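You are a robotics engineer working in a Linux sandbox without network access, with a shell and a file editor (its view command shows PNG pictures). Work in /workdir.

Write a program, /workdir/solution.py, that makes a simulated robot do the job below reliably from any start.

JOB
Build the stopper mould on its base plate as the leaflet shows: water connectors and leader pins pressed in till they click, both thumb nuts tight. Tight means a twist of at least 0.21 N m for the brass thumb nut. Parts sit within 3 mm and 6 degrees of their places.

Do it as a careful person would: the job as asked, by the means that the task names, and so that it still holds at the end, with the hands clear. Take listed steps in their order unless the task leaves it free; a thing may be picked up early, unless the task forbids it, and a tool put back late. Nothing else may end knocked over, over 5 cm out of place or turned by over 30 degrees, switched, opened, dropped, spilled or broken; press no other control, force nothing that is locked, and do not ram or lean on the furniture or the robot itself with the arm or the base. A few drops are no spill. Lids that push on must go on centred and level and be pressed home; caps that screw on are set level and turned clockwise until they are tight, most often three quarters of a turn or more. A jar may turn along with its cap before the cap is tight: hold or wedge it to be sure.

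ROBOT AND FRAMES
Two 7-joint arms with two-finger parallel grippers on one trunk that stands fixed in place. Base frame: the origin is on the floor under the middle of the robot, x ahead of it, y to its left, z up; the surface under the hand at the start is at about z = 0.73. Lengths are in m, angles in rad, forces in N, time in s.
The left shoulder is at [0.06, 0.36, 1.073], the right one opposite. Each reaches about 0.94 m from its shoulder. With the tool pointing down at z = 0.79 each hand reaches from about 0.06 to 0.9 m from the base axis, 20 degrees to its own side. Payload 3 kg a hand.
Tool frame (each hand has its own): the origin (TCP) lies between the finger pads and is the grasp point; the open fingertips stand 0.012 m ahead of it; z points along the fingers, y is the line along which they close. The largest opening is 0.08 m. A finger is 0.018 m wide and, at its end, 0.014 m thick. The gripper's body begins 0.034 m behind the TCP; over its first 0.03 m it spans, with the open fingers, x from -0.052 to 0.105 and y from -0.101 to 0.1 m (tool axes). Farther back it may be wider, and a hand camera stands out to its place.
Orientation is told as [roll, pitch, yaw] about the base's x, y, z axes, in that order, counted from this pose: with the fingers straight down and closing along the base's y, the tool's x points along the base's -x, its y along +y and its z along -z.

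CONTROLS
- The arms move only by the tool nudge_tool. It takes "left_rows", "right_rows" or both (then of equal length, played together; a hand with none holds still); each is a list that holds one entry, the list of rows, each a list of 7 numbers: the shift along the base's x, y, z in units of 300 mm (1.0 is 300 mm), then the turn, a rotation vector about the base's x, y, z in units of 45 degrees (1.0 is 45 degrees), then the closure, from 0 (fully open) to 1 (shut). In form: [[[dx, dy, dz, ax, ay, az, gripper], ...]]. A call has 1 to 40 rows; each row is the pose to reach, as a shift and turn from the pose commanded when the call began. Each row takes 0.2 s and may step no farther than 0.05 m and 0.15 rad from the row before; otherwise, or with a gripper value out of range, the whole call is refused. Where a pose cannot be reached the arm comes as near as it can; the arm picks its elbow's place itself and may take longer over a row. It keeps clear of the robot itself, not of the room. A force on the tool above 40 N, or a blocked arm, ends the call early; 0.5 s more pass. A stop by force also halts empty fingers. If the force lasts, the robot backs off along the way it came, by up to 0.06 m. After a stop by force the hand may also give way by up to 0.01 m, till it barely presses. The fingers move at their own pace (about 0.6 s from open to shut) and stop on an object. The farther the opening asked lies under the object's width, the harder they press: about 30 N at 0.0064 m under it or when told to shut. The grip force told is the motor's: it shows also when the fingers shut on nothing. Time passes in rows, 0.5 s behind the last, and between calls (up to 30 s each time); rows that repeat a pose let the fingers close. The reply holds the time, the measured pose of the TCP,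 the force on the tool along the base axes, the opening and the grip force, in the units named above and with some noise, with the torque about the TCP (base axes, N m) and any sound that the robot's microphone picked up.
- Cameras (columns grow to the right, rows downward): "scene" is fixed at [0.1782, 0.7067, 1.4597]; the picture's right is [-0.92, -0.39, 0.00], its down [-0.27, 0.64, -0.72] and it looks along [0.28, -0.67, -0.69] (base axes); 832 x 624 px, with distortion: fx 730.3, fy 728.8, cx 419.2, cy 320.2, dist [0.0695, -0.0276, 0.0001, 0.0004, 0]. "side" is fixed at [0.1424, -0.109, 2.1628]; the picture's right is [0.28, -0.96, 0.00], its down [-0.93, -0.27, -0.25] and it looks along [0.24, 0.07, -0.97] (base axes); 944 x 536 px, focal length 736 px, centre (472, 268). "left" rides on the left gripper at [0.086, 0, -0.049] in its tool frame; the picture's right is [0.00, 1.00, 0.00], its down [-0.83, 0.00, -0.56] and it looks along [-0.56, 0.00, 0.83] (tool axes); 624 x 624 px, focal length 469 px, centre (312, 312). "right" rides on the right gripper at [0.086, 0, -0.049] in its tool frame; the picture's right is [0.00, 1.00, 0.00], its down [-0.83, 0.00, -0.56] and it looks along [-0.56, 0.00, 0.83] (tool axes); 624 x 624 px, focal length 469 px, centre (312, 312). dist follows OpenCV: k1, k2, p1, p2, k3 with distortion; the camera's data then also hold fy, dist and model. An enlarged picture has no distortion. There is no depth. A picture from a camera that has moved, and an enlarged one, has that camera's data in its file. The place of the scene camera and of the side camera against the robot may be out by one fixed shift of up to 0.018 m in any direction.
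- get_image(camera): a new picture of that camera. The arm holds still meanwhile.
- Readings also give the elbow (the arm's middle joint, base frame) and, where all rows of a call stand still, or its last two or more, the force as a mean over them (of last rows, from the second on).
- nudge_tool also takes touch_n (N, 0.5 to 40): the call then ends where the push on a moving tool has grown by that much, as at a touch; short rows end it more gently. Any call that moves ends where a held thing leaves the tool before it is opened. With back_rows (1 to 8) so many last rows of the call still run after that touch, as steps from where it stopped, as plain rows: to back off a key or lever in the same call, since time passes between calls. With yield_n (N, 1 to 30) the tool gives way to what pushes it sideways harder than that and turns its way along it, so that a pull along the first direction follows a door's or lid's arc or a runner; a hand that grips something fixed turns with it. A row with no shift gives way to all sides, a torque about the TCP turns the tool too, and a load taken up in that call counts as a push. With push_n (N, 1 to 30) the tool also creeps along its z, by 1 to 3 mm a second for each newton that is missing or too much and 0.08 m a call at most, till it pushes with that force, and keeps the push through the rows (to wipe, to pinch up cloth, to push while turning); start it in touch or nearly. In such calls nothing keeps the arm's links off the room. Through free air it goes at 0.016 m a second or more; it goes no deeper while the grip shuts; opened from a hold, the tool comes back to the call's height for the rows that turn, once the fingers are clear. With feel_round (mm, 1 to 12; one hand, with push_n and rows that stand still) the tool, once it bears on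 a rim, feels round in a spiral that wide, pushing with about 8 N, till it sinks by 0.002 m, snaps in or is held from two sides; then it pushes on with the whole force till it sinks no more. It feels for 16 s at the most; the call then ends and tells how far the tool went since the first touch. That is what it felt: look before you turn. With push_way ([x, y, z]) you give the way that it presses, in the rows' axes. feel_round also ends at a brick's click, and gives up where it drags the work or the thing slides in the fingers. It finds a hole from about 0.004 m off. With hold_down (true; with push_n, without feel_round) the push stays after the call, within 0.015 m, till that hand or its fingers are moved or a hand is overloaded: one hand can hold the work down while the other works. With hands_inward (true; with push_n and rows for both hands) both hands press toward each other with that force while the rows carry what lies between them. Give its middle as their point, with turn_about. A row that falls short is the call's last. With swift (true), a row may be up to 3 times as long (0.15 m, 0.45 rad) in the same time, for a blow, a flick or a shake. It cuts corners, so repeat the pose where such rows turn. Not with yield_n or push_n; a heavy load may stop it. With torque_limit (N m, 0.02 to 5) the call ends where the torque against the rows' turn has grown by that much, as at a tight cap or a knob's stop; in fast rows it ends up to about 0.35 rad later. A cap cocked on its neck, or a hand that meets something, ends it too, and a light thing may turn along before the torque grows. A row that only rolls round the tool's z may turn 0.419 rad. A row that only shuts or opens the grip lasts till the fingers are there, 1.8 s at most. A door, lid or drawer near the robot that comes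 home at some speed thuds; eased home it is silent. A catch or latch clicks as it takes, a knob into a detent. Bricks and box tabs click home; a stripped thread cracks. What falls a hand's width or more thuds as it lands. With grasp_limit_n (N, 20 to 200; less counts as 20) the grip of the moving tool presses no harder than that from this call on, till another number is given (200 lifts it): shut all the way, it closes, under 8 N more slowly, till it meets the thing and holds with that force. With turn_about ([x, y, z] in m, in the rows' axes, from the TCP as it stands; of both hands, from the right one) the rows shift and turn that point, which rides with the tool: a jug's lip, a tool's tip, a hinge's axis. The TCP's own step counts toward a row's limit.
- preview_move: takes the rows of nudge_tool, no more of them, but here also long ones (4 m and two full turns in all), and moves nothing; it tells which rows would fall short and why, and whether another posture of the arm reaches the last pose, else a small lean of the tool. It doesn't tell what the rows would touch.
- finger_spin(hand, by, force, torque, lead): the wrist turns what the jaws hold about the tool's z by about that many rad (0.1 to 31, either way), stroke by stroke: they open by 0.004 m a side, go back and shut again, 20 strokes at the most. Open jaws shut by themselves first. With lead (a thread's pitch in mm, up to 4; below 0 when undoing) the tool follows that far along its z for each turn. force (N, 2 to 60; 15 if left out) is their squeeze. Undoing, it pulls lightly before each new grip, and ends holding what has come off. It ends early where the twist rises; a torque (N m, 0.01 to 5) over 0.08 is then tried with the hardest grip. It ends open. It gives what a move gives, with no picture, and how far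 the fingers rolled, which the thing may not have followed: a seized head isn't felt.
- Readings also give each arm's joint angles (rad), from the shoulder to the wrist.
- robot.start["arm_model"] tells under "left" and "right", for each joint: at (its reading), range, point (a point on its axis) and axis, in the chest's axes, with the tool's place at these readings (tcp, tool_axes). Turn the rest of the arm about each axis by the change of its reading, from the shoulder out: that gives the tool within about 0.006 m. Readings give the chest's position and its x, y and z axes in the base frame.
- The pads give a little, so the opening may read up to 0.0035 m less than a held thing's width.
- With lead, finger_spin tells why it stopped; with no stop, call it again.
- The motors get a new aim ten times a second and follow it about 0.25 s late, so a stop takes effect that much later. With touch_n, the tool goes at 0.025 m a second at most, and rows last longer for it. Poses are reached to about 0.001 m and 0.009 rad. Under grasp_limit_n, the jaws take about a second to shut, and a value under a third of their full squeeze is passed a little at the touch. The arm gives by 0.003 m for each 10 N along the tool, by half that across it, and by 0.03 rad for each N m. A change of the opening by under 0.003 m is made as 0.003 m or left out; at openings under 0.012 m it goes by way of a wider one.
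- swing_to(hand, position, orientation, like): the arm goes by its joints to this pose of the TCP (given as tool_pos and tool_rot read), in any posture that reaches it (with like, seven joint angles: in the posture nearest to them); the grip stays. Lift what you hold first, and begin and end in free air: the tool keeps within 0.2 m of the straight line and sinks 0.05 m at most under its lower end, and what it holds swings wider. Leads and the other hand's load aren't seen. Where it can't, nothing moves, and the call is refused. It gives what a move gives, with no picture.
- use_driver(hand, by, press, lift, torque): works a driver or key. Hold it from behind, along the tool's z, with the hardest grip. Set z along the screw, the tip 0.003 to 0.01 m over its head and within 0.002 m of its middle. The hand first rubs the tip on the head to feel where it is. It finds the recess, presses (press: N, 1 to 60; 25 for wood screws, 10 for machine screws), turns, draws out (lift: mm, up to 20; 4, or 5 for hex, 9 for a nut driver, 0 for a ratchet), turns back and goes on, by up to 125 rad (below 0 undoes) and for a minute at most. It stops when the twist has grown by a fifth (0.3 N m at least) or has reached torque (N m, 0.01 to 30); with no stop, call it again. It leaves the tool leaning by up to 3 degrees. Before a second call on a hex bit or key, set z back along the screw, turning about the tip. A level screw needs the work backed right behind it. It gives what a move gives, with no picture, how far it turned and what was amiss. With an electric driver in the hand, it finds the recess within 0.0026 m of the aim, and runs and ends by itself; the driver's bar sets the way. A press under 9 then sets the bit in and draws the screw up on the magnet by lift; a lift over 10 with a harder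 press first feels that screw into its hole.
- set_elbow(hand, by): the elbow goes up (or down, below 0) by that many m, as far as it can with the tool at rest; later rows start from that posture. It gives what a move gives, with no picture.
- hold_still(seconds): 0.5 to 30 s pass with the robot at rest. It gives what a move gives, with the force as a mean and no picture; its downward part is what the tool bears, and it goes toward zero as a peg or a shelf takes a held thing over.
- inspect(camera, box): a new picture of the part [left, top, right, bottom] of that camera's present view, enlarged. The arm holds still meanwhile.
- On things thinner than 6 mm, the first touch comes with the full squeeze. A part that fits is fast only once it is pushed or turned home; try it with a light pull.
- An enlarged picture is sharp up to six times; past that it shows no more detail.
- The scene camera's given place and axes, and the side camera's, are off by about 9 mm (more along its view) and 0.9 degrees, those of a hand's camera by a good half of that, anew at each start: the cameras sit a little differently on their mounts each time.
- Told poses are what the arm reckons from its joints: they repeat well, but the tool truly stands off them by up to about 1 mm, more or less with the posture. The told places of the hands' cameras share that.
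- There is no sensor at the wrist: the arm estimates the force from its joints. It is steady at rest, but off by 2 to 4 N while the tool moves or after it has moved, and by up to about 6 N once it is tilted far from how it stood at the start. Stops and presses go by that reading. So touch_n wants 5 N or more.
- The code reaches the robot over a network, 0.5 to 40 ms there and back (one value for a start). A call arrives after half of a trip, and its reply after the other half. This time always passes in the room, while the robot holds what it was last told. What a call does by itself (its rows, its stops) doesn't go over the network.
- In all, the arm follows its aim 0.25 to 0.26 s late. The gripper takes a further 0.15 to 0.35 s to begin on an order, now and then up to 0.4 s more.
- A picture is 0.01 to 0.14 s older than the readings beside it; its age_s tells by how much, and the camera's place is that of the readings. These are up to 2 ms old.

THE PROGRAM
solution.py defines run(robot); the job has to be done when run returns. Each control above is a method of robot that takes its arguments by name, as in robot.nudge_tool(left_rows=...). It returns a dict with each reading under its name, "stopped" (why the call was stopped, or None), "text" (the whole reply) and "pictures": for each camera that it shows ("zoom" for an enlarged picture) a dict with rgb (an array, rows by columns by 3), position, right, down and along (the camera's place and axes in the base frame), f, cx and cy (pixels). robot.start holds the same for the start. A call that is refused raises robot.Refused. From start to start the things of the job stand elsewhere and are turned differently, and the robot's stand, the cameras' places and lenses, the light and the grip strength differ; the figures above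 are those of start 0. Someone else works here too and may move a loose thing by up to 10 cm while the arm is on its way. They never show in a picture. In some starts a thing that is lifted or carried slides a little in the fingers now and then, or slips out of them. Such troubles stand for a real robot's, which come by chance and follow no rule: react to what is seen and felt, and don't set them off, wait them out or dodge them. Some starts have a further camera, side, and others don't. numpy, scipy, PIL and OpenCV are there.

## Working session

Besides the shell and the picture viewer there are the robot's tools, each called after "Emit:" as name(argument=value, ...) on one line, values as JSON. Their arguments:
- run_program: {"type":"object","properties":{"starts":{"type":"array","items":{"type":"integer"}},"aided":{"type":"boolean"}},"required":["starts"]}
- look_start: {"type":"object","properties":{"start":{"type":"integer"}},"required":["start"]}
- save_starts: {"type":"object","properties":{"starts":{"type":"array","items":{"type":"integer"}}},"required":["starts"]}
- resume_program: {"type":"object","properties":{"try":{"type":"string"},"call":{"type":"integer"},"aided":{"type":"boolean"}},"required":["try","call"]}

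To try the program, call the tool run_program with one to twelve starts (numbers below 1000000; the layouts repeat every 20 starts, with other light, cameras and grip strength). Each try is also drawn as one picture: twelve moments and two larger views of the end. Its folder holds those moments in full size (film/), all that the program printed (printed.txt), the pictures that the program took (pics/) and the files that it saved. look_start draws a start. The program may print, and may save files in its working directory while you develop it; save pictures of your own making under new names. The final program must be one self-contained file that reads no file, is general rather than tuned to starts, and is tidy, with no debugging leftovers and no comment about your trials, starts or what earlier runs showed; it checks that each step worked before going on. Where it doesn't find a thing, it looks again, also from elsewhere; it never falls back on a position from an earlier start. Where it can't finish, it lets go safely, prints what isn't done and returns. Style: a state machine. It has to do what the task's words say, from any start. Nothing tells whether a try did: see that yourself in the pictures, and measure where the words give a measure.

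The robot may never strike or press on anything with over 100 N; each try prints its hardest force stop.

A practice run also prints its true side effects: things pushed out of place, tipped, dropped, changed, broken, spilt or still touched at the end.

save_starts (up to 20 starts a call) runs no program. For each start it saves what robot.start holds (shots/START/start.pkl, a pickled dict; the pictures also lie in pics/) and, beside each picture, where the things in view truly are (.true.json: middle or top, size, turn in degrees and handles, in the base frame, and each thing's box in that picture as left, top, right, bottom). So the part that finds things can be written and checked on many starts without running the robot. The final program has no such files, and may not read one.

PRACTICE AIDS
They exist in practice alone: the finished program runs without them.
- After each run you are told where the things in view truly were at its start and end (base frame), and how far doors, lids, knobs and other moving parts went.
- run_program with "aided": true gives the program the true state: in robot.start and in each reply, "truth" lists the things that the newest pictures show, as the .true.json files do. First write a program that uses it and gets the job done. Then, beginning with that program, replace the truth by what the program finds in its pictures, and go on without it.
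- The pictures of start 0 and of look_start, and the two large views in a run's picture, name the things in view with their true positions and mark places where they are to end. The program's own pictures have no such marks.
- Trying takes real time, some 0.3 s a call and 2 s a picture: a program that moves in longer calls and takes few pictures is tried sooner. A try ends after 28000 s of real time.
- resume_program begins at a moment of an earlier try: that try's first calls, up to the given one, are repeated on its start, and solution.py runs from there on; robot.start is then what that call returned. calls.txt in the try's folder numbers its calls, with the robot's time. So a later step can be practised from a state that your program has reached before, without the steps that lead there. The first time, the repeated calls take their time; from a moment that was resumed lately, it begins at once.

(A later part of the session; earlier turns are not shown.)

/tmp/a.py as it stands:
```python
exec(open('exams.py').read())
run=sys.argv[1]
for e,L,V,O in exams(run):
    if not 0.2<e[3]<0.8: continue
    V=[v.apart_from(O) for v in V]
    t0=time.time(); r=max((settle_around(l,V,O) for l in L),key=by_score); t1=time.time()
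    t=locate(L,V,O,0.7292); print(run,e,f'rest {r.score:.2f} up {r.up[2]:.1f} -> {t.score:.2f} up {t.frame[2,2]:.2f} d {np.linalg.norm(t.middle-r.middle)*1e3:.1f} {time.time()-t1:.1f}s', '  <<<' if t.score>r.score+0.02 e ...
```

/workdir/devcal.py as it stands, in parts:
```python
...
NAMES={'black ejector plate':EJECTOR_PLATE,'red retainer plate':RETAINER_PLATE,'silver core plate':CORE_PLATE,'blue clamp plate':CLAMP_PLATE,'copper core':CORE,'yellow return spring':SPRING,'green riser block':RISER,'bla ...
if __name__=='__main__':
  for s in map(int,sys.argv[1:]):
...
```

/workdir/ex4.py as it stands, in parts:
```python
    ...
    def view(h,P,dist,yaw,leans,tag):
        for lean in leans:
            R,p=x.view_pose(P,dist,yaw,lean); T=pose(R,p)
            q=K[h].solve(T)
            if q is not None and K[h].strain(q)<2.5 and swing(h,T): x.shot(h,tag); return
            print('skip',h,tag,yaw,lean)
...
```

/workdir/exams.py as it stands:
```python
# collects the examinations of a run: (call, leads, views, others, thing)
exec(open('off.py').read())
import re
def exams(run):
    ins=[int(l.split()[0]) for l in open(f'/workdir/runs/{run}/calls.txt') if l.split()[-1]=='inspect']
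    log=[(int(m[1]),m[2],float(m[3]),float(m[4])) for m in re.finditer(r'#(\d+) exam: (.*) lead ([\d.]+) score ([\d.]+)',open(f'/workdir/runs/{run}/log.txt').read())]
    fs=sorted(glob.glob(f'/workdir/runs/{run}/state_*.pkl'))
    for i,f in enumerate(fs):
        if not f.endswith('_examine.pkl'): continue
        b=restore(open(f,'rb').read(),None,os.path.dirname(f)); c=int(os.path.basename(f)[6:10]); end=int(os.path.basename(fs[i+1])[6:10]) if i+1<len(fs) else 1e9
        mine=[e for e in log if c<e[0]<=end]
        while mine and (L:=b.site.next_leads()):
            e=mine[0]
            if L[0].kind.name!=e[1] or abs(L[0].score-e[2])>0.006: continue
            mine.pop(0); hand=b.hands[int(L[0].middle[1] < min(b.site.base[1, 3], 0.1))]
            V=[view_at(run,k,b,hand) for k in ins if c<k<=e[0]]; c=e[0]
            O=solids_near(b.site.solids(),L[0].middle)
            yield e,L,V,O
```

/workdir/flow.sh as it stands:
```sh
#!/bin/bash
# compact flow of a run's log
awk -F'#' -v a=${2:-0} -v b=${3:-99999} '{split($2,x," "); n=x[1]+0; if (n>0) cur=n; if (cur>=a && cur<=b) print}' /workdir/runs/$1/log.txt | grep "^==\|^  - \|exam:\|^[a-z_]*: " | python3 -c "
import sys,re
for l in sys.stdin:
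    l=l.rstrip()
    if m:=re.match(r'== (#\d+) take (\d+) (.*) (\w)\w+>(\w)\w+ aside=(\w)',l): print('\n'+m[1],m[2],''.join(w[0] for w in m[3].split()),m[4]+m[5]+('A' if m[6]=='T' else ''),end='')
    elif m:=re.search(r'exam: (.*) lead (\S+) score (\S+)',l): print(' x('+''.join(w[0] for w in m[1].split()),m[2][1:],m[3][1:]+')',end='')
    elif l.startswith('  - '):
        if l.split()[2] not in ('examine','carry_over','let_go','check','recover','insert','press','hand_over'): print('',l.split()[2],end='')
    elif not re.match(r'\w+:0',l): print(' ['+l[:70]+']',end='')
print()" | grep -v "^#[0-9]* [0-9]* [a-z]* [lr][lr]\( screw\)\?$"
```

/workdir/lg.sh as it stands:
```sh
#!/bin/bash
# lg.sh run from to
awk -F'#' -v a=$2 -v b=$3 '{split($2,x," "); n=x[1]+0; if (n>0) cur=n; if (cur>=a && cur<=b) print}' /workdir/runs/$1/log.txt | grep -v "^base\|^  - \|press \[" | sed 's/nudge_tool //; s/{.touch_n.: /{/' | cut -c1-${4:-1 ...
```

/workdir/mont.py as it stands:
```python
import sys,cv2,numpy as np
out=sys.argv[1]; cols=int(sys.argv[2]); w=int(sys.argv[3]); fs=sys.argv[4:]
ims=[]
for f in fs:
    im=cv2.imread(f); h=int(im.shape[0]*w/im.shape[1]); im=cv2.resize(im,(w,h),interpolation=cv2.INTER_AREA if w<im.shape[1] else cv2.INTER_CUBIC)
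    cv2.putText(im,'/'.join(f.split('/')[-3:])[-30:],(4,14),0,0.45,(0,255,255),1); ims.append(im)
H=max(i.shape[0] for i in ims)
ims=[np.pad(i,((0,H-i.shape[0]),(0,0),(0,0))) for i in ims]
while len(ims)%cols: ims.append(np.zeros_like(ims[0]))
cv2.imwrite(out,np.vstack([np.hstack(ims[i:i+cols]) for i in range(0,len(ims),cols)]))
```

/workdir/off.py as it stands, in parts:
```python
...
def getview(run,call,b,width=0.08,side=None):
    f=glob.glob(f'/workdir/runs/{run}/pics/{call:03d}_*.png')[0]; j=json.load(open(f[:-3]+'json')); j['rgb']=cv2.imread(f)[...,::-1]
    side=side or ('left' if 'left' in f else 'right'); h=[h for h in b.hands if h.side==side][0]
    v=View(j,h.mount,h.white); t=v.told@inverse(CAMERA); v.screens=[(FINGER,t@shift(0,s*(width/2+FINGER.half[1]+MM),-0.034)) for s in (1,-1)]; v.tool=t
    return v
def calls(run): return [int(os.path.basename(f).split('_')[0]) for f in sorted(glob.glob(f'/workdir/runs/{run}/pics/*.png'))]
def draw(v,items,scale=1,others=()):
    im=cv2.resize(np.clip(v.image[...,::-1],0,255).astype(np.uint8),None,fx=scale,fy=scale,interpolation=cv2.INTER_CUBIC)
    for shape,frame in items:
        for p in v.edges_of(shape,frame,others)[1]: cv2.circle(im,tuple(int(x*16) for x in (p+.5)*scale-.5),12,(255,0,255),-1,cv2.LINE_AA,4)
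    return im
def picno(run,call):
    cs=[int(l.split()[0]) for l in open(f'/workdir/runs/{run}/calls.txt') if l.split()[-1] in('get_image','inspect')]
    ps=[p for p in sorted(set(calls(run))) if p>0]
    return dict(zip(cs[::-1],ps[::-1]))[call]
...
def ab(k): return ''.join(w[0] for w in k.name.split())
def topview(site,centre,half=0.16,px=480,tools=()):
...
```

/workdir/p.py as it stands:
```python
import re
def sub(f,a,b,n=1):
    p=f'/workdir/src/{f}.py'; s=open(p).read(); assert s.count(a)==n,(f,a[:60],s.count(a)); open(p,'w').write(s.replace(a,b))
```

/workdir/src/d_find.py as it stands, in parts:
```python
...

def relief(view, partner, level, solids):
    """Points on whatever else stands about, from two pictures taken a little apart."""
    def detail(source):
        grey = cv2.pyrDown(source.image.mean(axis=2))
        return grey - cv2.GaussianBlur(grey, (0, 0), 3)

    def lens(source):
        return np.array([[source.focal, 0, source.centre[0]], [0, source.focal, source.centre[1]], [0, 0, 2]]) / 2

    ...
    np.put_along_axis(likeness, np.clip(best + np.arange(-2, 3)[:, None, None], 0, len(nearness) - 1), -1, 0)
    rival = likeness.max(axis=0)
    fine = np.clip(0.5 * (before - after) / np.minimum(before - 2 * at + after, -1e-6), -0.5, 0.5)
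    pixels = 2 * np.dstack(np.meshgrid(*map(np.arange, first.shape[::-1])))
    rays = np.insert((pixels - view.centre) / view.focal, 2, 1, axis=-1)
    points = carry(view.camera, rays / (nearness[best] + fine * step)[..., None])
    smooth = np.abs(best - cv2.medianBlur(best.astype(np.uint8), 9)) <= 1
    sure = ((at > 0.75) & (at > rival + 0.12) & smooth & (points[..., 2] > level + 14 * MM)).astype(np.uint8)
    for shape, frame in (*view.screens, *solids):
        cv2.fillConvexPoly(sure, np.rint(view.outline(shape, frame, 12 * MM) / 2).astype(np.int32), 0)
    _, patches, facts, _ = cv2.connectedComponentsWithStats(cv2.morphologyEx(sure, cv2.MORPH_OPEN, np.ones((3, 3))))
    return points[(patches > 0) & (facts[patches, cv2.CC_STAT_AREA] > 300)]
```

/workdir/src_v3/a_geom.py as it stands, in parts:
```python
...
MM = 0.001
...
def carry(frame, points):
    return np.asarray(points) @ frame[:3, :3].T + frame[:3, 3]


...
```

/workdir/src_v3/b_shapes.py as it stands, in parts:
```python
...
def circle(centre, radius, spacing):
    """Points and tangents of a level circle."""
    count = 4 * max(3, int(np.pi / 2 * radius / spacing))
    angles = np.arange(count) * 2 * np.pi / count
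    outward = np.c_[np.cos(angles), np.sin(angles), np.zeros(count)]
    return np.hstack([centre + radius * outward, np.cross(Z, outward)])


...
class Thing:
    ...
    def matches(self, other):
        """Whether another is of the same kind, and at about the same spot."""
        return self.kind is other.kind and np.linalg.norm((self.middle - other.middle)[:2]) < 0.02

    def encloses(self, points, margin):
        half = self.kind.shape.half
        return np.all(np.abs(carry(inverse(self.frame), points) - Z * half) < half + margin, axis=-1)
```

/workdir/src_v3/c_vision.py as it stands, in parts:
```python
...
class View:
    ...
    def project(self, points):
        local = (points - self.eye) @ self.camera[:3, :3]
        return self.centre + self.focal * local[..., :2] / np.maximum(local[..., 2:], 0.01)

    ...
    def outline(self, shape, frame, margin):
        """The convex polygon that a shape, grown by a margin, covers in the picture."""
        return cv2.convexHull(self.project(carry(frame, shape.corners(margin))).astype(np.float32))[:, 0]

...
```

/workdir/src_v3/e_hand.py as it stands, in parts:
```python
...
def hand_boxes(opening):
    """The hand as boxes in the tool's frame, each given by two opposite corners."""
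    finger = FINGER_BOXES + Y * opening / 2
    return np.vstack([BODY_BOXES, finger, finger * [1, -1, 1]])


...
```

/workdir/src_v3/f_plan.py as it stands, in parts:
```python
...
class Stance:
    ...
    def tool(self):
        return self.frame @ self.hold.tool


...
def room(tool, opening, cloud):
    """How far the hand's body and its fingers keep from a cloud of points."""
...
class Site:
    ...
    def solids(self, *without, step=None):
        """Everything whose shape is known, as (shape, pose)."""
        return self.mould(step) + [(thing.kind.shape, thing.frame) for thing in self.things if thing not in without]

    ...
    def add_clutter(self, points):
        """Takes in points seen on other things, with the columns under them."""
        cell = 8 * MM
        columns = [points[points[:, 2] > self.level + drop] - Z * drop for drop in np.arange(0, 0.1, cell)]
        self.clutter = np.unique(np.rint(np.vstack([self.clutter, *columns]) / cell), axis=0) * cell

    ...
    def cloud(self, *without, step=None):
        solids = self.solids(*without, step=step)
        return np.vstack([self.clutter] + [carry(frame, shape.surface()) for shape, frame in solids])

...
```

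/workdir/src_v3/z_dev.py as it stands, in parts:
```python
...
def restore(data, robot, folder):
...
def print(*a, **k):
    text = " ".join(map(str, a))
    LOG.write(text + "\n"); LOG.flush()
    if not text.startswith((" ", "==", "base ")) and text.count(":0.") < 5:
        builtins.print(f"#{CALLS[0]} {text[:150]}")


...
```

```bash
cd /workdir; bash flow.sh 028_start35 | cut -c1-250; bash lg.sh 028_start35 140 215 190 | head -50; echo; bash flow.sh 028_start31 | cut -c1-250; bash lg.sh 028_start31 560 600 190 | head -30
```

```text
 locate_base survey x(rs .93 .95) x(tn .92 .96) x(tn .89 .96) x(cc .79 .91) x(cc .78 .92) x(rs .78 .96) x(bc .70 .89) x(cc .68 .91) x(rc .62 .86) x(lp .62 .78) x(lp .43 .75)
#145 1 rc rrA [take: the right hand was held up (stopped in row 13 (right hand): the ] search x(rc .00 .00) x(rc .60 .86)
#173 1 rc rrA [take: the right hand was held up (stopped in row 13 (right hand): the ] search x(rc .00 .86)
#194 1 rc rrA [take: the right hand was held up (stopped in row 13 (right hand): the ] search x(rc .00 .87)
#215 1 rc llA set_aside search
#377 8 rs rrA set_aside search
#648 19 tn ll screw finish
    #140 t=218 right {} z=0.7757 F=[1.2, -0.4, 10.5] w=0.0077 g=32.2  {'heard': 'snap'}
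    #143 t=221 right {} z=0.7754 F=[1.5, -2.1, 0.1] w=0.0167 g=0.0  
    #145 check: score 0.87 shift [ 0.03 -0.08  0.19] tilt 0.1 base [0.01 0.05 0.02]
== #145 take 1 red connector right>right aside=True
    #149 take: score 0.90 edges 0.90 moved [-0.27  0.12  0.  ] turn 0.1
    #151 t=241 right {8} z=0.7471 F=[0.9, -1.9, 1.1] w=0.0258 g=0.0 TOUCH 
take: the right hand was held up (stopped in row 13 (right hand): the force on the tool changed by as much as was asked; the commanded pose now lies on the row's line, as far along as the to
    #167 exam: red connector lead 1.00 score 0.00 at [ 331.83 -429.04  738.1 ] rise 0.00 moved [-0.42  1.27  0.  ]
    #173 exam: red connector lead 0.60 score 0.86 at [ 406.07 -390.94  738.1 ] rise 0.00 moved [-0.12 -0.35  0.  ]
rb:0.94 bep:0.89 rb:0.85 rrp:0.84 bcp:0.82 lr:0.79 scp:0.79 pr:0.78 ep:0.78 ep:0.69 ep:0.67 rs:0.95 tn:0.96 tn:0.96 cc:0.91 cc:0.92 rs:0.96 cc:0.91 lp:0.78 lp:0.75 rc:0.86
== #173 take 1 red connector right>right aside=True
    #176 take: score 0.89 edges 0.89 moved [0.02 0.15 0.  ] turn 0.0
    #178 t=288 right {8} z=0.7519 F=[1.5, -3.1, 0.1] w=0.028 g=0.1 TOUCH 
take: the right hand was held up (stopped in row 13 (right hand): the force on the tool changed by as much as was asked; the commanded pose now lies on the row's line, as far along as the to
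    #194 exam: red connector lead 1.00 score 0.86 at [ 406.12 -390.61  738.1 ] rise 0.00 moved [0.04 0.18 0.  ]
rb:0.94 bep:0.89 rb:0.85 rrp:0.84 bcp:0.82 lr:0.79 scp:0.79 pr:0.78 ep:0.78 ep:0.69 ep:0.67 rs:0.95 tn:0.96 tn:0.96 cc:0.91 cc:0.92 rs:0.96 cc:0.91 lp:0.78 lp:0.75 rc:0.86
== #194 take 1 red connector right>right aside=True
    #197 take: score 0.91 edges 0.91 moved [-0.13  0.35  0.  ] turn 0.1
    #199 t=325 right {8} z=0.7512 F=[0.0, -2.2, 0.7] w=0.028 g=0.0 TOUCH 
take: the right hand was held up (stopped in row 13 (right hand): the force on the tool changed by as much as was asked; the commanded pose now lies on the row's line, as far along as the to
    #215 exam: red connector lead 1.00 score 0.87 at [ 406.13 -390.74  738.1 ] rise 0.00 moved [ 0.14 -0.48  0.  ]
rb:0.94 bep:0.89 rb:0.85 rrp:0.84 bcp:0.82 lr:0.79 scp:0.79 pr:0.78 ep:0.78 ep:0.69 ep:0.67 rs:0.95 tn:0.96 tn:0.96 cc:0.91 cc:0.92 rs:0.96 cc:0.91 lp:0.78 lp:0.75 rc:0.87
== #215 take 1 red connector left>left aside=True

 locate_base survey x(tn .89 .95) x(tn .88 .96) x(rs .84 .96) x(rs .83 .96) x(cc .79 .90) x(cc .76 .91) x(cc .74 .92) x(bc .69 .85) x(lp .67 .78) x(lp .61 .79) x(rc .58 .87)
#106 0 bc rrA set_aside search x(bc .00 .86)
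#169 1 rc rrA set_aside search
#441 13 lp rrA set_aside search x(lp .00 .73)
#559 17 bcp ll [carry_over: the left hand does not hold the blue clamp plate as it sho] [check: the blue clamp plate is not at its place] search
#639 19 tn ll screw finish
    #563 take: score 0.96 edges 0.96 moved [ 0.59 -0.14  0.  ] turn 0.0
    #565 t=979 left {8} z=0.744 F=[1.3, 2.0, -0.9] w=0.0637 g=0.0  
    #566 t=981 left {} z=0.744 F=[0.5, 0.8, -0.1] w=0.0559 g=35.2  
    #567 t=983 left {20} z=0.7737 F=[1.8, -0.8, -4.1] w=0.0559 g=35.1  
    #570 t=993 left {8} z=0.8759 F=[0.4, -0.7, -3.2] w=0.0556 g=34.3  
    #571 held: near 0.14 far 0.79 [6.48 0.23] shift [ 0.29 -0.11  0.66] turn 0.0
    #574 t=1001 left {8} z=0.8819 F=[1.7, -1.0, 0.1] w=0.0377 g=0.0 the held thing left the tool; the commanded pose is now the measured one 
    #575 t=1002 left {} z=0.9017 F=[0.9, -1.2, -0.2] w=0.0 g=26.8  
carry_over: the left hand does not hold the blue clamp plate as it should
    #577 t=1004 left {} z=0.9021 F=[0.9, -1.3, -0.1] w=0.0081 g=0.1  
    #579 check: score 0.34 shift [-0.36 -0.05 -0.36] tilt 0.7 base [ 0.05 -0.17 -0.17]
    #582 check: score 0.29 shift [-0.26 -0.25  1.12] tilt 1.1 base [-0.44 -0.06  0.39]
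    #584 check: score 0.31 shift [-0.29  0.23  1.24] tilt 1.2 base [-0.1   0.12  0.46]
check: the blue clamp plate is not at its place
pr:0.80 lr:0.79 tn:0.95 tn:0.96 bcp:1.04
== #594 take 17 blue clamp plate right>right aside=False
    #597 take: score 0.97 edges 0.97 moved [0.6  0.88 0.  ] turn 0.1
    #599 t=1041 right {8} z=0.7435 F=[-1.1, 0.1, 2.2] w=0.0637 g=0.1  
    #600 t=1042 right {} z=0.7436 F=[-1.4, -0.4, 2.5] w=0.0559 g=34.6  
```

```bash
cd /workdir; R=runs/028_start35; ls $R/dev_0{1[4-9],2[0-2]}*; python3 mont.py v/m1.png 3 520 $R/dev_0149_take.jpg $R/dev_0167_exam.jpg $R/dev_0176_take.jpg $R/dev_0194_exam.jpg $R/dev_0197_take.jpg $R/pics/000_scene.png; sed -n '149,151p;176,178p' $R/calls.txt
```

```text
runs/028_start35/dev_0145_check.jpg
runs/028_start35/dev_0149_take.jpg
runs/028_start35/dev_0161_masks.jpg
runs/028_start35/dev_0167_exam.jpg
runs/028_start35/dev_0173_exam.jpg
runs/028_start35/dev_0176_take.jpg
runs/028_start35/dev_0188_masks.jpg
runs/028_start35/dev_0194_exam.jpg
runs/028_start35/dev_0197_take.jpg
runs/028_start35/dev_0209_masks.jpg
runs/028_start35/dev_0215_exam.jpg
runs/028_start35/dev_0219_take.jpg
149 236.1 s inspect
150 237.5 s nudge_tool
151 241.0 s nudge_tool
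176 283.1 s inspect
177 284.5 s nudge_tool
178 287.7 s nudge_tool
```

View /workdir/v/m1.png

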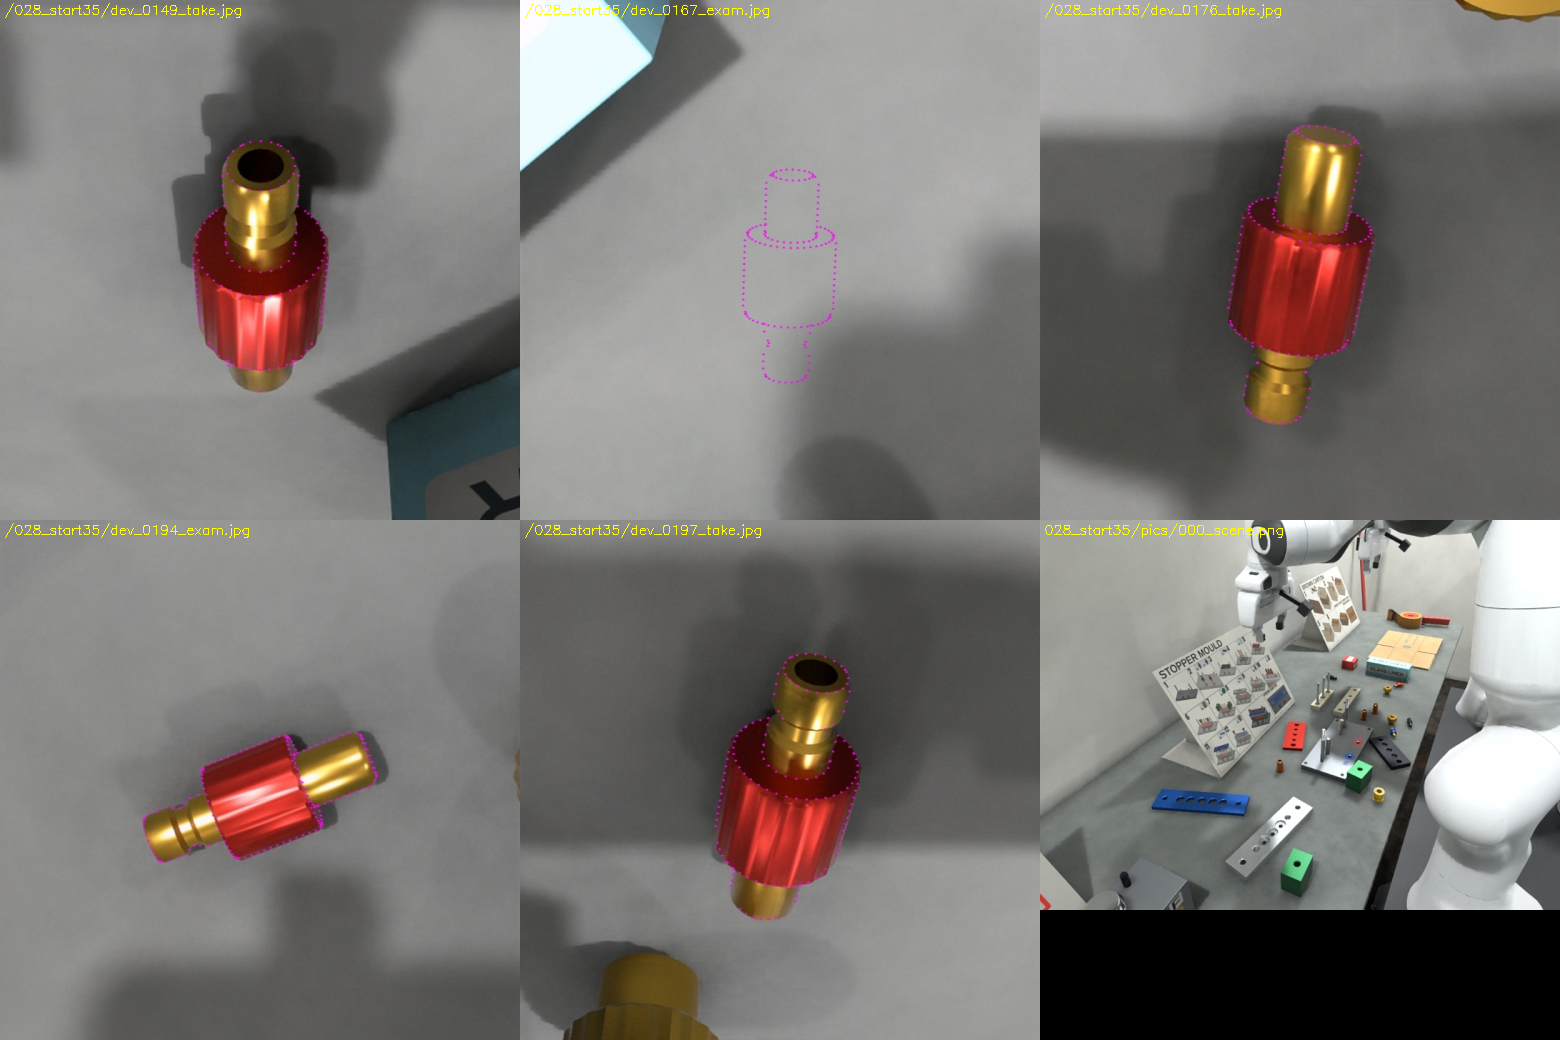

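```bash
cd /workdir; cat > /tmp/b.py <<'E'
exec(open('off.py').read())
run='028_start35'
ims=[]
for c in (145,173,194):
    f=sorted(glob.glob(f'runs/{run}/state_{c:04d}_take.pkl'))[0]
    b=restore(open(f,'rb').read(),None,os.path.dirname(f)); s=b.taking
    print(c,s.tool[:3,3],s.tool[:3,2],s.hold.opening,room(s.tool,s.hold.opening,b.site.cloud(b.thing)))
    ims.append(topview(b.site,b.thing.middle,0.2,520,[(s.tool,s.hold.opening)]))
    st=min(b.site.stations,key=lambda each: np.linalg.norm(each.view.project(b.thing.middle)-each.view.centre))
    v=st.view; im=draw(v,[])
    for p in v.project(b.site.clutter[b.site.clutter[:,2]>b.site.level+0.03]): cv2.circle(im,tuple(int(x) for x in p),1,(0,255,0),-1)
    for lo,hi in hand_boxes(s.hold.opening)[:1]:
        cs=np.array(list(itertools.product(*zip(lo,hi)))); cv2.polylines(im,[cv2.convexHull(v.project(carry(s.tool,cs)).astype(np.int32))],True,(255,0,255),1)
    ims.append(im)
for i,im in enumerate(ims): cv2.imwrite(f'v/s{i}.png',im)
E
python3 /tmp/b.py; python3 mont.py v/m1.png 3 520 v/s0.png v/s2.png v/s4.png v/s1.png v/s3.png v/s5.png
```

```text
145 [ 0.33 -0.43  0.75] [-0.34 -0.37 -0.87] 0.025599999999999998 (np.float32(0.012057062), np.float32(0.022962064))
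173 [ 0.41 -0.39  0.75] [-0.26  0.03 -0.97] 0.02786787984695205 (np.float32(0.014640204), np.float32(0.02934847))
194 [ 0.41 -0.39  0.75] [-0.26  0.03 -0.97] 0.02786787984695205 (np.float32(0.014692997), np.float32(0.029335424))
```

View /workdir/v/m1.png

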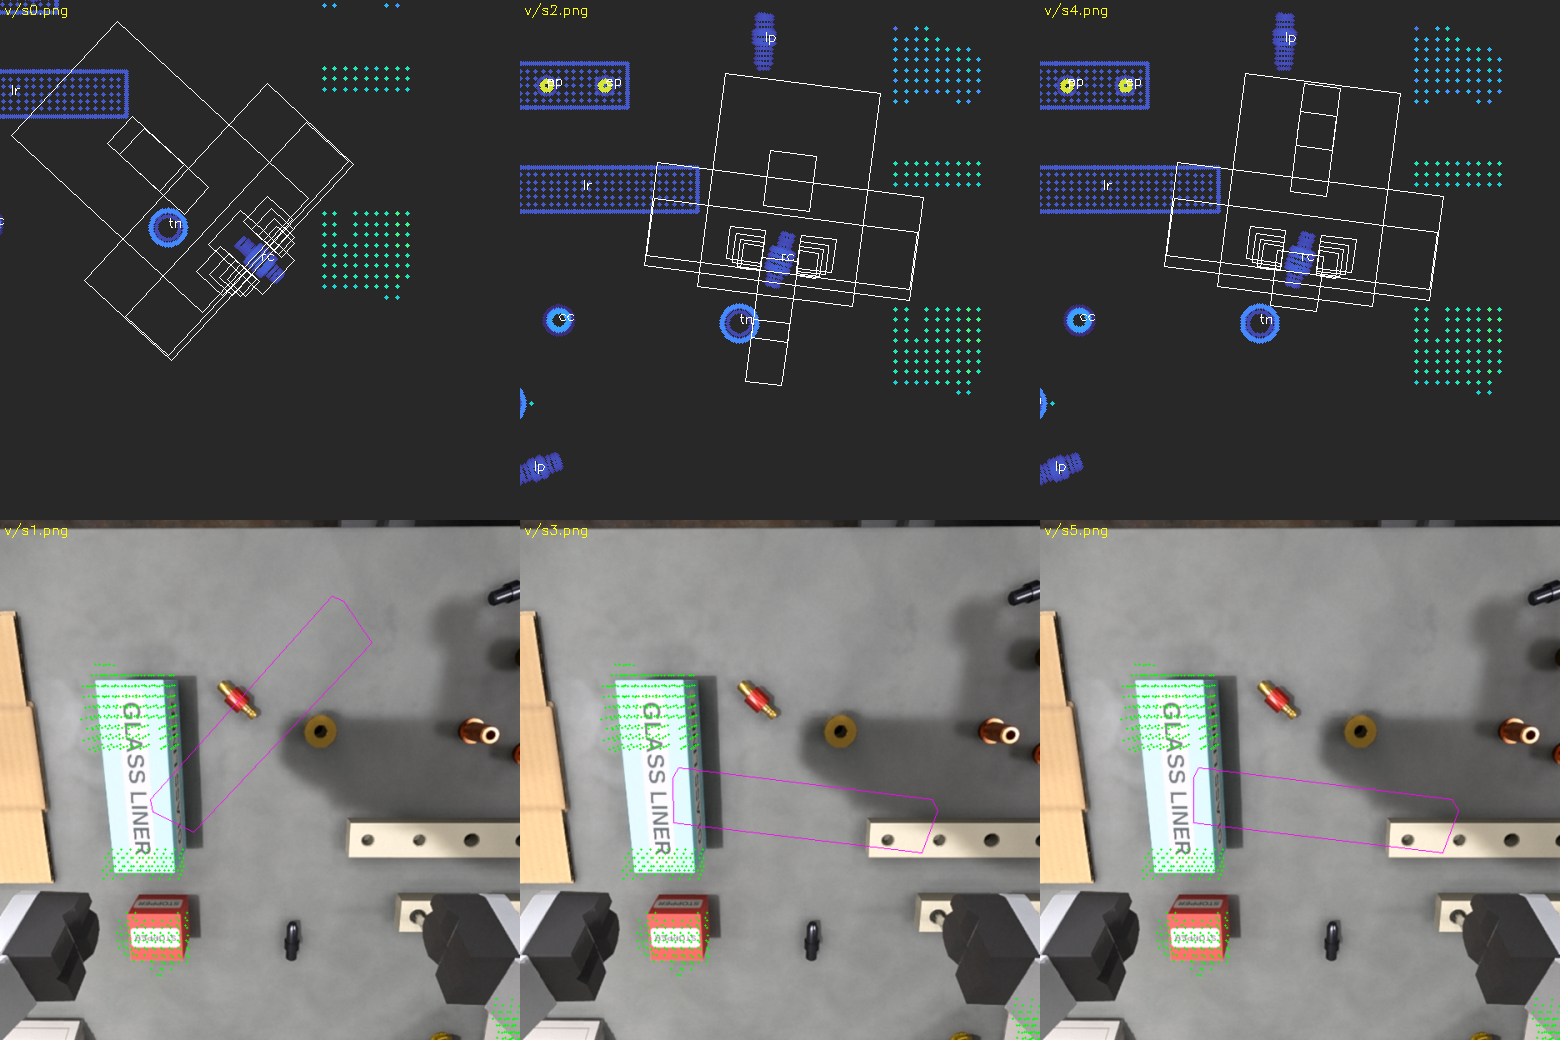

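```bash
cd /workdir; cat /tmp/ex_02*.txt | grep -c .; cat /tmp/ex_02*.txt | grep "<<<\|Error"; cat > /tmp/rel.py <<'E'
exec(open('off.py').read())
import inspect as I
src=open('src/d_find.py').read(); src=src[src.index('def relief'):]
exec(src.replace('def relief','def relief_dbg').replace('    return points[(patches','    return locals()\n    return points[(patches'))
def pairs(run):
    f=sorted(glob.glob(f'runs/{run}/state_*_examine.pkl'))[0]; b=restore(open(f,'rb').read(),None,os.path.dirname(f)); end=int(os.path.basename(f)[6:10])
    start=int(os.path.basename(sorted(glob.glob(f'runs/{run}/state_*_survey.pkl'))[0])[6:10])
    cs=[int(l.split()[0]) for l in open(f'runs/{run}/calls.txt') if l.split()[-1]=='get_image' and start<int(l.split()[0])<=end]
    V=[getview(run,picno(run,c),b) for c in cs]
    return b,[(V[i],V[i+1]) for i in range(0,len(V)-1,2)]
if __name__=='__main__':
    b,P=pairs('028_start35'); t=np.array([0.37,-0.5,0.77])
    p=min(P,key=lambda p:np.linalg.norm(p[0].project(t)-p[0].centre))
    L=relief_dbg(*p,b.site.level,b.site.solids())
    cv2.imwrite('v/s0.png',draw(p[0],[])); cv2.imwrite('v/s1.png',draw(p[1],[]))
    cv2.imwrite('v/s2.png',cv2.applyColorMap(np.uint8(np.clip((L['points'][...,2]-b.site.level+0.02)*1600,0,255)),cv2.COLORMAP_TURBO))
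    cv2.imwrite('v/s3.png',np.uint8(np.dstack([L['at']>0.75,L['at']>L['rival']+0.12,L['smooth']])*255))
    cv2.imwrite('v/s4.png',np.uint8(L['sure']*255))
    cv2.imwrite('v/s5.png',np.uint8(((L['patches']>0)&(L['facts'][L['patches'],4]>300))*255))
E
python3 /tmp/rel.py; python3 mont.py v/m1.png 3 520 v/s[0-5].png
```

```text
62
027_start28 (511, 'silver core plate', 1.0, 0.32) rest 0.08 up 1.0 -> 0.32 up 1.00 d 31.8 1.1s   <<<
027_start29 (266, 'ejector pin', 1.0, 0.41) rest 0.29 up -0.0 -> 0.41 up 0.59 d 21.0 2.3s   <<<
027_start29 (274, 'ejector pin', 0.4, 0.25) rest 0.25 up -0.0 -> 0.41 up 0.13 d 43.9 3.8s   <<<
027_start29 (280, 'ejector pin', 0.38, 0.4) rest 0.26 up -0.0 -> 0.40 up 0.17 d 20.2 3.1s   <<<
028_start37 (319, 'return spring', 0.56, 0.52) rest 0.52 up 1.0 -> 0.81 up 0.00 d 1.8 1.4s   <<<
028_start37 (344, 'return spring', 0.57, 0.54) rest 0.54 up 1.0 -> 0.83 up 0.00 d 2.4 1.3s   <<<
028_start37 (390, 'return spring', 0.52, 0.54) rest 0.54 up 1.0 -> 0.78 up 0.00 d 2.3 1.2s   <<<
028_start37 (414, 'return spring', 1.0, 0.55) rest 0.55 up 1.0 -> 0.82 up 0.00 d 1.8 1.5s   <<<
028_start37 (438, 'return spring', 0.57, 0.55) rest 0.55 up 1.0 -> 0.83 up 0.00 d 1.2 1.2s   <<<
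028_start37 (478, 'return spring', 0.55, 0.54) rest 0.54 up 1.0 -> 0.80 up 0.00 d 1.5 1.5s   <<<
028_start37 (502, 'return spring', 1.0, 0.54) rest 0.54 up 1.0 -> 0.79 up 0.00 d 1.5 1.7s   <<<
028_start37 (526, 'return spring', 0.58, 0.55) rest 0.55 up 1.0 -> 0.82 up 0.00 d 1.6 1.3s   <<<
028_start37 (566, 'return spring', 0.56, 0.55) rest 0.55 up 1.0 -> 0.81 up 0.00 d 2.5 1.2s   <<<
028_start37 (609, 'return spring', 1.0, 0.55) rest 0.55 up 1.0 -> 0.83 up 0.00 d 1.8 1.6s   <<<
028_start37 (633, 'return spring', 0.58, 0.55) rest 0.55 up 1.0 -> 0.82 up 0.00 d 1.6 1.2s   <<<
028_start37 (673, 'return spring', 0.49, 0.51) rest 0.51 up 1.0 -> 0.80 up 0.00 d 1.2 1.2s   <<<
028_start37 (697, 'return spring', 1.0, 0.56) rest 0.56 up 1.0 -> 0.82 up 0.00 d 1.3 1.5s   <<<
028_start37 (721, 'return spring', 0.59, 0.54) rest 0.54 up 1.0 -> 0.82 up 0.00 d 1.8 1.6s   <<<
028_start37 (761, 'return spring', 0.6, 0.55) rest 0.55 up 1.0 -> 0.81 up 0.00 d 1.2 1.2s   <<<
028_start37 (791, 'return spring', 1.0, 0.55) rest 0.55 up 1.0 -> 0.80 up 0.00 d 1.7 1.5s   <<<
028_start37 (815, 'return spring', 0.6, 0.55) rest 0.55 up 1.0 -> 0.82 up 0.00 d 1.5 1.3s   <<<
028_start37 (855, 'return spring', 0.57, 0.55) rest 0.55 up 1.0 -> 0.82 up 0.00 d 2.2 1.2s   <<<
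028_start37 (876, 'return spring', 1.0, 0.56) rest 0.56 up 1.0 -> 0.78 up 0.00 d 1.9 1.5s   <<<
028_start37 (900, 'return spring', 0.58, 0.55) rest 0.55 up 1.0 -> 0.82 up 0.00 d 1.6 1.1s   <<<
028_start37 (940, 'return spring', 0.53, 0.55) rest 0.55 up 1.0 -> 0.82 up 0.00 d 1.9 1.1s   <<<
028_start37 (976, 'return spring', 0.48, 0.55) rest 0.55 up 1.0 -> 0.82 up 0.00 d 1.5 1.2s   <<<
028_start37 (1000, 'return spring', 0.5, 0.53) rest 0.53 up 1.0 -> 0.79 up 0.00 d 0.6 1.2s   <<<
028_start37 (1040, 'return spring', 0.49, 0.49) rest 0.49 up 1.0 -> 0.81 up 0.00 d 1.6 1.3s   <<<
028_start37 (1064, 'return spring', 1.0, 0.55) rest 0.55 up 1.0 -> 0.81 up 0.00 d 1.2 1.6s   <<<
028_start37 (1094, 'return spring', 0.5, 0.55) rest 0.55 up 1.0 -> 0.81 up 0.00 d 0.8 1.2s   <<<
028_start37 (1134, 'return spring', 0.52, 0.52) rest 0.52 up 1.0 -> 0.81 up 0.00 d 1.1 1.5s   <<<
```

View /workdir/v/m1.png

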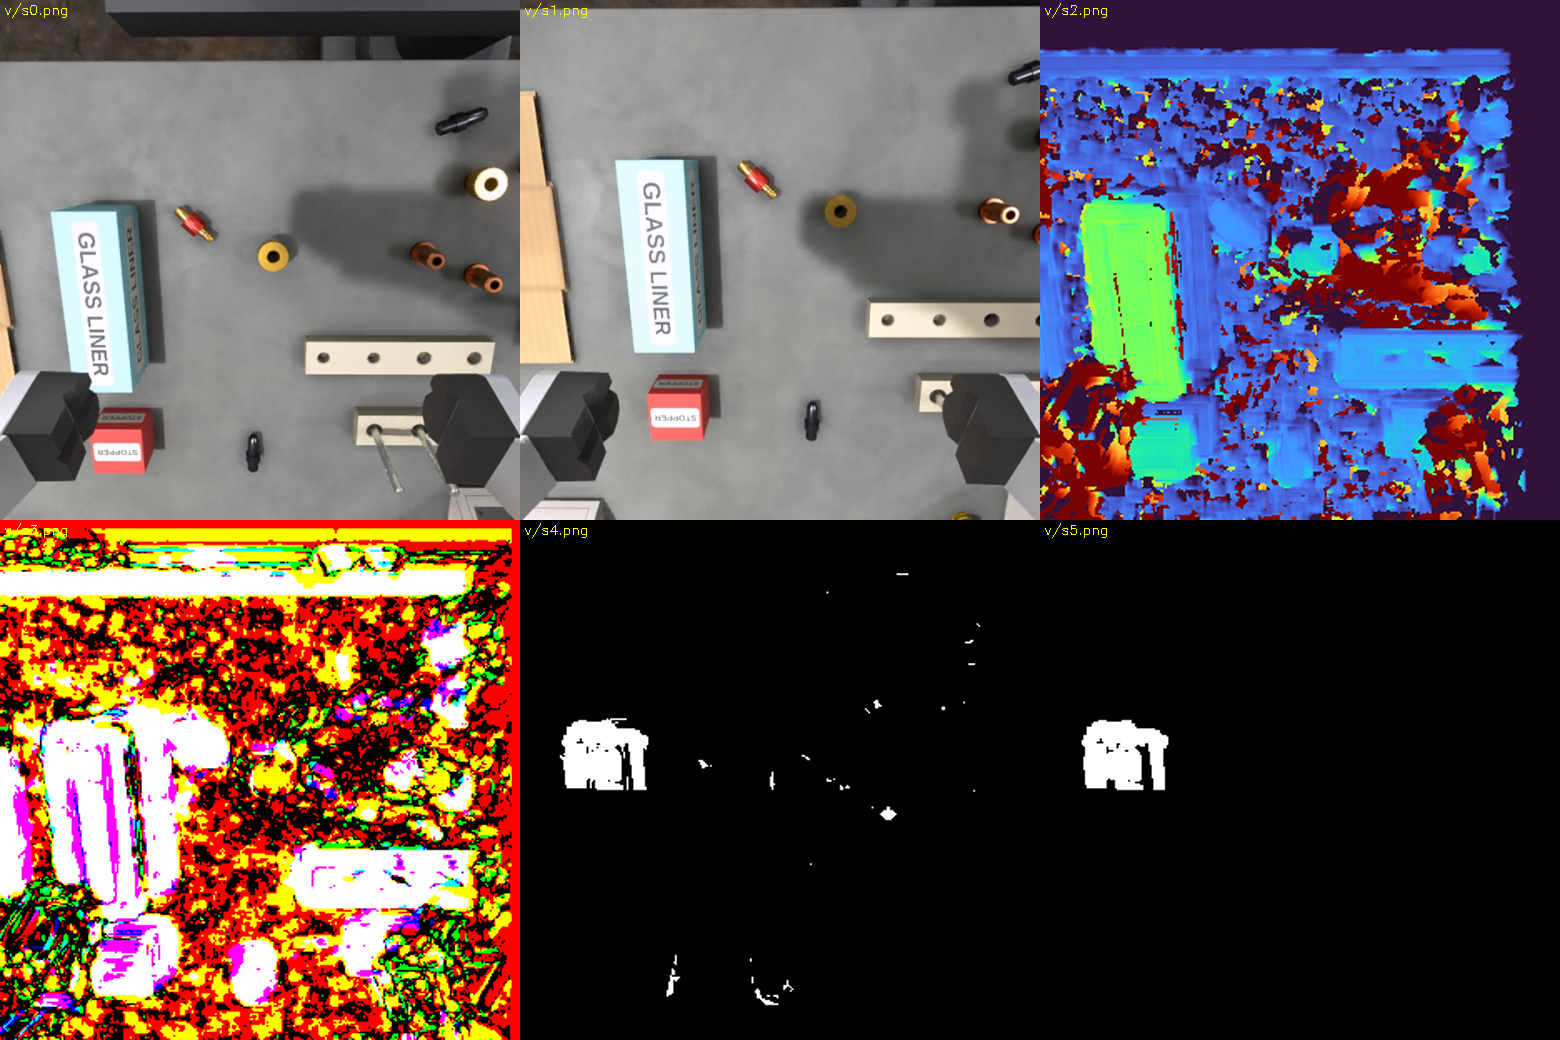

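```bash
cd /workdir; cat > /tmp/pp.py <<'E'
exec(open('p.py').read())
sub('d_find','''    for shape, frame in (*view.screens, *solids):
        cv2.fillConvexPoly(sure, np.rint(view.outline(shape, frame, 12 * MM) / 2).astype(np.int32), 0)
''','''    for known, margin in ((view.screens, MM), (solids, 12 * MM)):
        for shape, frame in known:
            cv2.fillConvexPoly(sure, np.rint(view.outline(shape, frame, margin) / 2).astype(np.int32), 0)
''')
E
python3 /tmp/pp.py; cat > /tmp/rel2.py <<'E'
__name__='x'
exec(open('/tmp/rel.py').read())
for run in sys.argv[1:]:
    b,P=pairs(run); s=b.site; old=s.clutter.copy(); s.clutter=np.zeros((0,3))
    for p in P: s.add_clutter(relief(*p,s.level,s.solids()))
    f=sorted(glob.glob(f'runs/{run}/state_*_choose.pkl'))[0]; b2=restore(open(f,'rb').read(),None,os.path.dirname(f))
    new=s.clutter
    for t in b2.site.things:
        if not any(t.matches(u) for u in s.things): new=new[~t.encloses(new,16*MM)]
    old=b2.site.clutter; b2.site.clutter=new
    added=new[cKDTree(old[:,:2]).query(new[:,:2])[0]>0.009]
    im=topview(b2.site,np.array([0.5,0.0]),0.75,750)
    for p in np.unique(added[:,:2],axis=0): cv2.circle(im,(int(375-p[1]*500),int(375-(p[0]-0.5)*500)),1,(255,255,255),-1)
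    near=[(ab(t.kind),round(np.linalg.norm((added-t.middle)[:,:2],axis=1).min()*1e3)) for t in b2.site.things if len(added) and t.encloses(added,0.03).any()]
    print(run,len(old),len(new),near,flush=True); cv2.imwrite(f'v/r_{run}.png',im[150:560])
E
python3 /tmp/rel2.py $(ls runs/02[678]_*/calls.txt | cut -d/ -f2); python3 mont.py v/m1.png 3 600 $(ls v/r_028*.png | head -9)
```

```text
026_start27 8292 11474 [('lp', 50)]
026_start30 9977 12023 []
026_start34 8855 11032 []
027_start21 8283 10783 []
027_start23 8149 10639 []
027_start25 9175 11234 []
027_start26 9046 11599 []
027_start28 7831 10774 []
027_start29 8256 10676 []
027_start36 9078 11420 [('cc', 30)]
027_start39 9395 11429 []
028_start20 8948 11129 []
028_start22 8034 10879 []
028_start24 8825 11153 []
028_start31 8761 10782 []
028_start32 8083 10420 []
028_start33 8642 10781 []
028_start35 8733 11008 []
028_start37 9127 11102 []
028_start38 8440 11011 [('tn', 36)]
028_start45 8893 11162 []
```

View /workdir/v/m1.png

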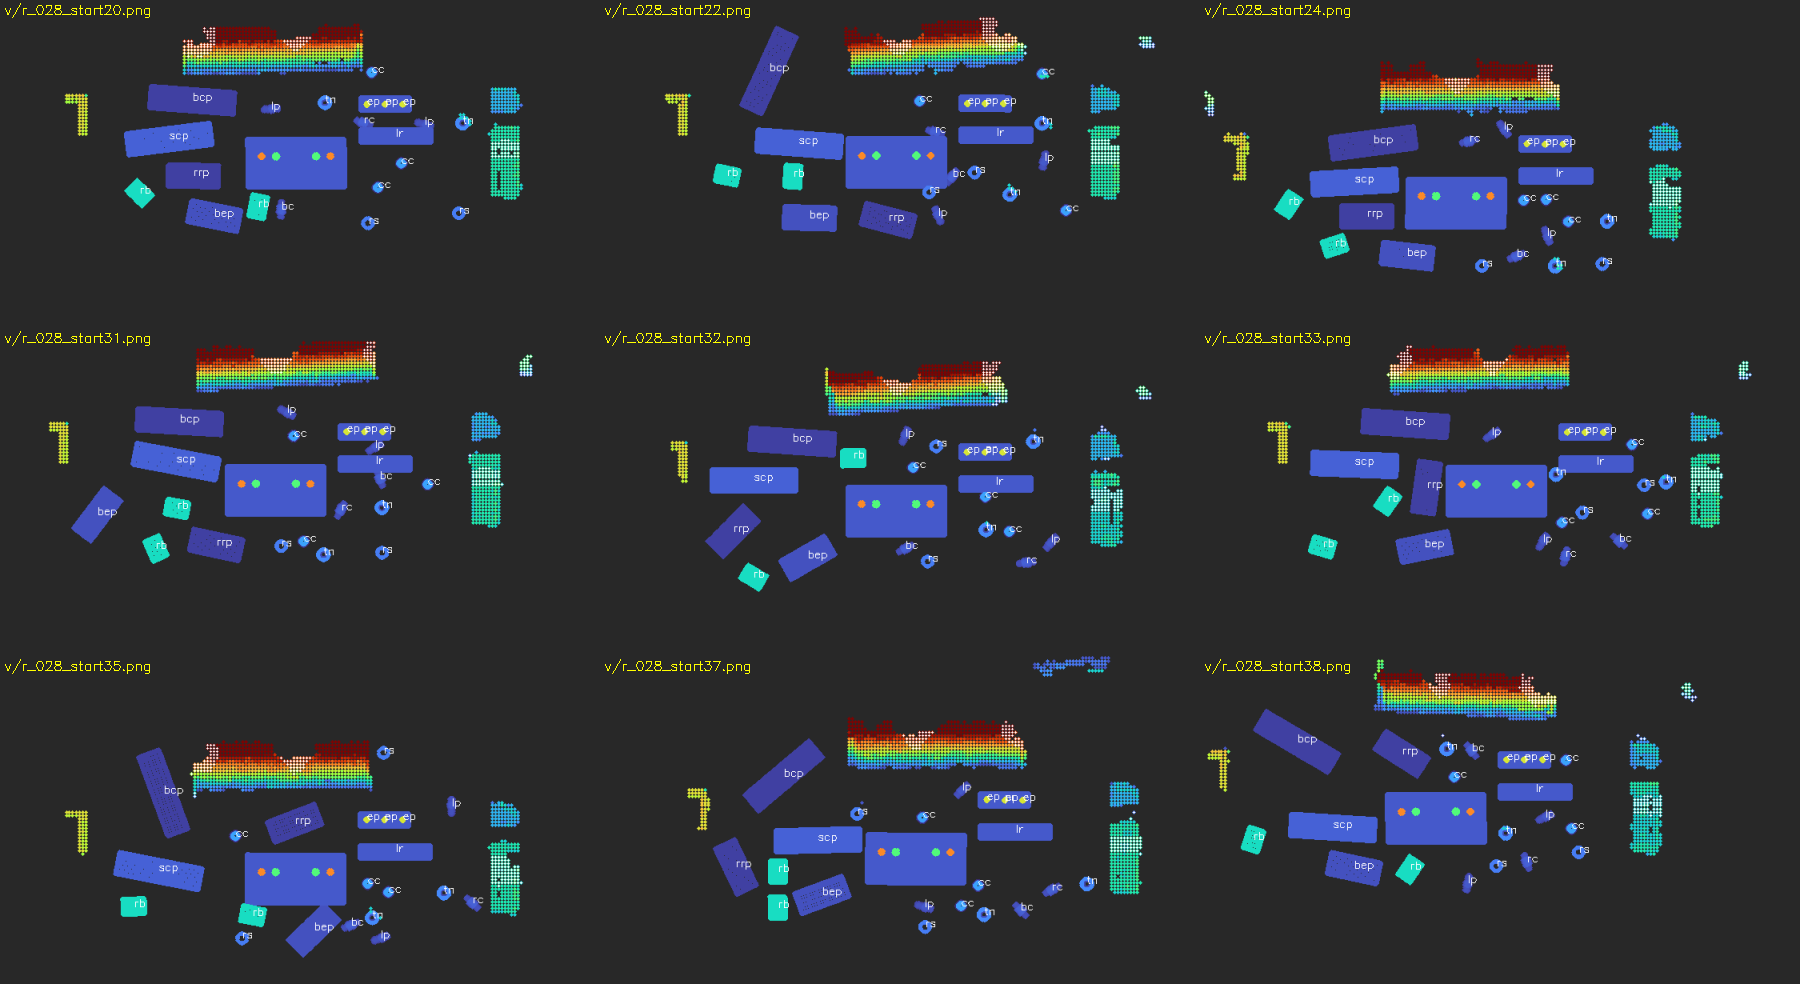

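```bash
cd /workdir; cat > /tmp/c.py <<'E'
exec(open('off.py').read())
for run in sys.argv[1:]:
    f=sorted(glob.glob(f'runs/{run}/state_*_choose.pkl'))[0]; b=restore(open(f,'rb').read(),None,os.path.dirname(f)); s=b.site
    for t in s.things:
        if isinstance(t.kind.shape,Turned):
            d=np.linalg.norm((s.clutter-t.middle)[:,:2],axis=1); c=s.clutter[d<0.035]
            if len(c): print(run,ab(t.kind),len(c),'h',sorted(set(((c[:,2]-s.level)*1e3).round().astype(int))),'d',(d[d<0.035]*1e3).min().round(), (d[d<0.035]*1e3).max().round())
E
python3 /tmp/c.py $(ls runs/02[678]_*/calls.txt | cut -d/ -f2) | sed 's/np.int64//g'; cat /tmp/ex_02*.txt | grep "<<<\|Error" | grep -v start37; cat /tmp/ex_02*.txt | grep -c .; pgrep -f /tmp/a.py
```

```text
026_start30 rs 1 h [(46)] d 14.0 14.0
026_start34 tn 6 h [(-1), (7), (15), (47)] d 18.0 33.0
026_start34 tn 2 h [(47)] d 18.0 22.0
027_start21 tn 5 h [(47)] d 15.0 22.0
027_start23 tn 1 h [(47)] d 17.0 17.0
027_start26 tn 1 h [(47)] d 22.0 22.0
027_start26 rs 1 h [(47)] d 17.0 17.0
027_start36 rs 3 h [(-2), (6), (14)] d 31.0 31.0
028_start20 tn 7 h [(47)] d 14.0 23.0
028_start20 cc 9 h [(-1), (7), (15), (23), (31)] d 28.0 32.0
028_start22 tn 2 h [(47)] d 21.0 23.0
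028_start22 tn 4 h [(47)] d 16.0 24.0
028_start22 cc 3 h [(55)] d 6.0 14.0
028_start24 tn 9 h [(47), (55)] d 7.0 20.0
028_start32 tn 1 h [(47)] d 18.0 18.0
028_start32 tn 3 h [(7), (15), (23)] d 30.0 30.0
028_start33 tn 1 h [(47)] d 13.0 13.0
028_start35 tn 3 h [(47)] d 17.0 25.0
028_start37 rs 3 h [(-1), (7), (15)] d 31.0 31.0
028_start38 tn 2 h [(47)] d 13.0 14.0
028_start45 tn 4 h [(47), (55)] d 14.0 18.0
027_start25 (1039, 'copper core', 0.22, 0.24) rest 0.12 up -0.1 -> 0.24 up 0.26 d 27.3 3.4s   <<<
027_start28 (511, 'silver core plate', 1.0, 0.32) rest 0.08 up 1.0 -> 0.32 up 1.00 d 31.8 1.1s   <<<
027_start29 (266, 'ejector pin', 1.0, 0.41) rest 0.29 up -0.0 -> 0.41 up 0.59 d 21.0 2.3s   <<<
027_start29 (274, 'ejector pin', 0.4, 0.25) rest 0.25 up -0.0 -> 0.41 up 0.13 d 43.9 3.8s   <<<
027_start29 (280, 'ejector pin', 0.38, 0.4) rest 0.26 up -0.0 -> 0.40 up 0.17 d 20.2 3.1s   <<<
81
```

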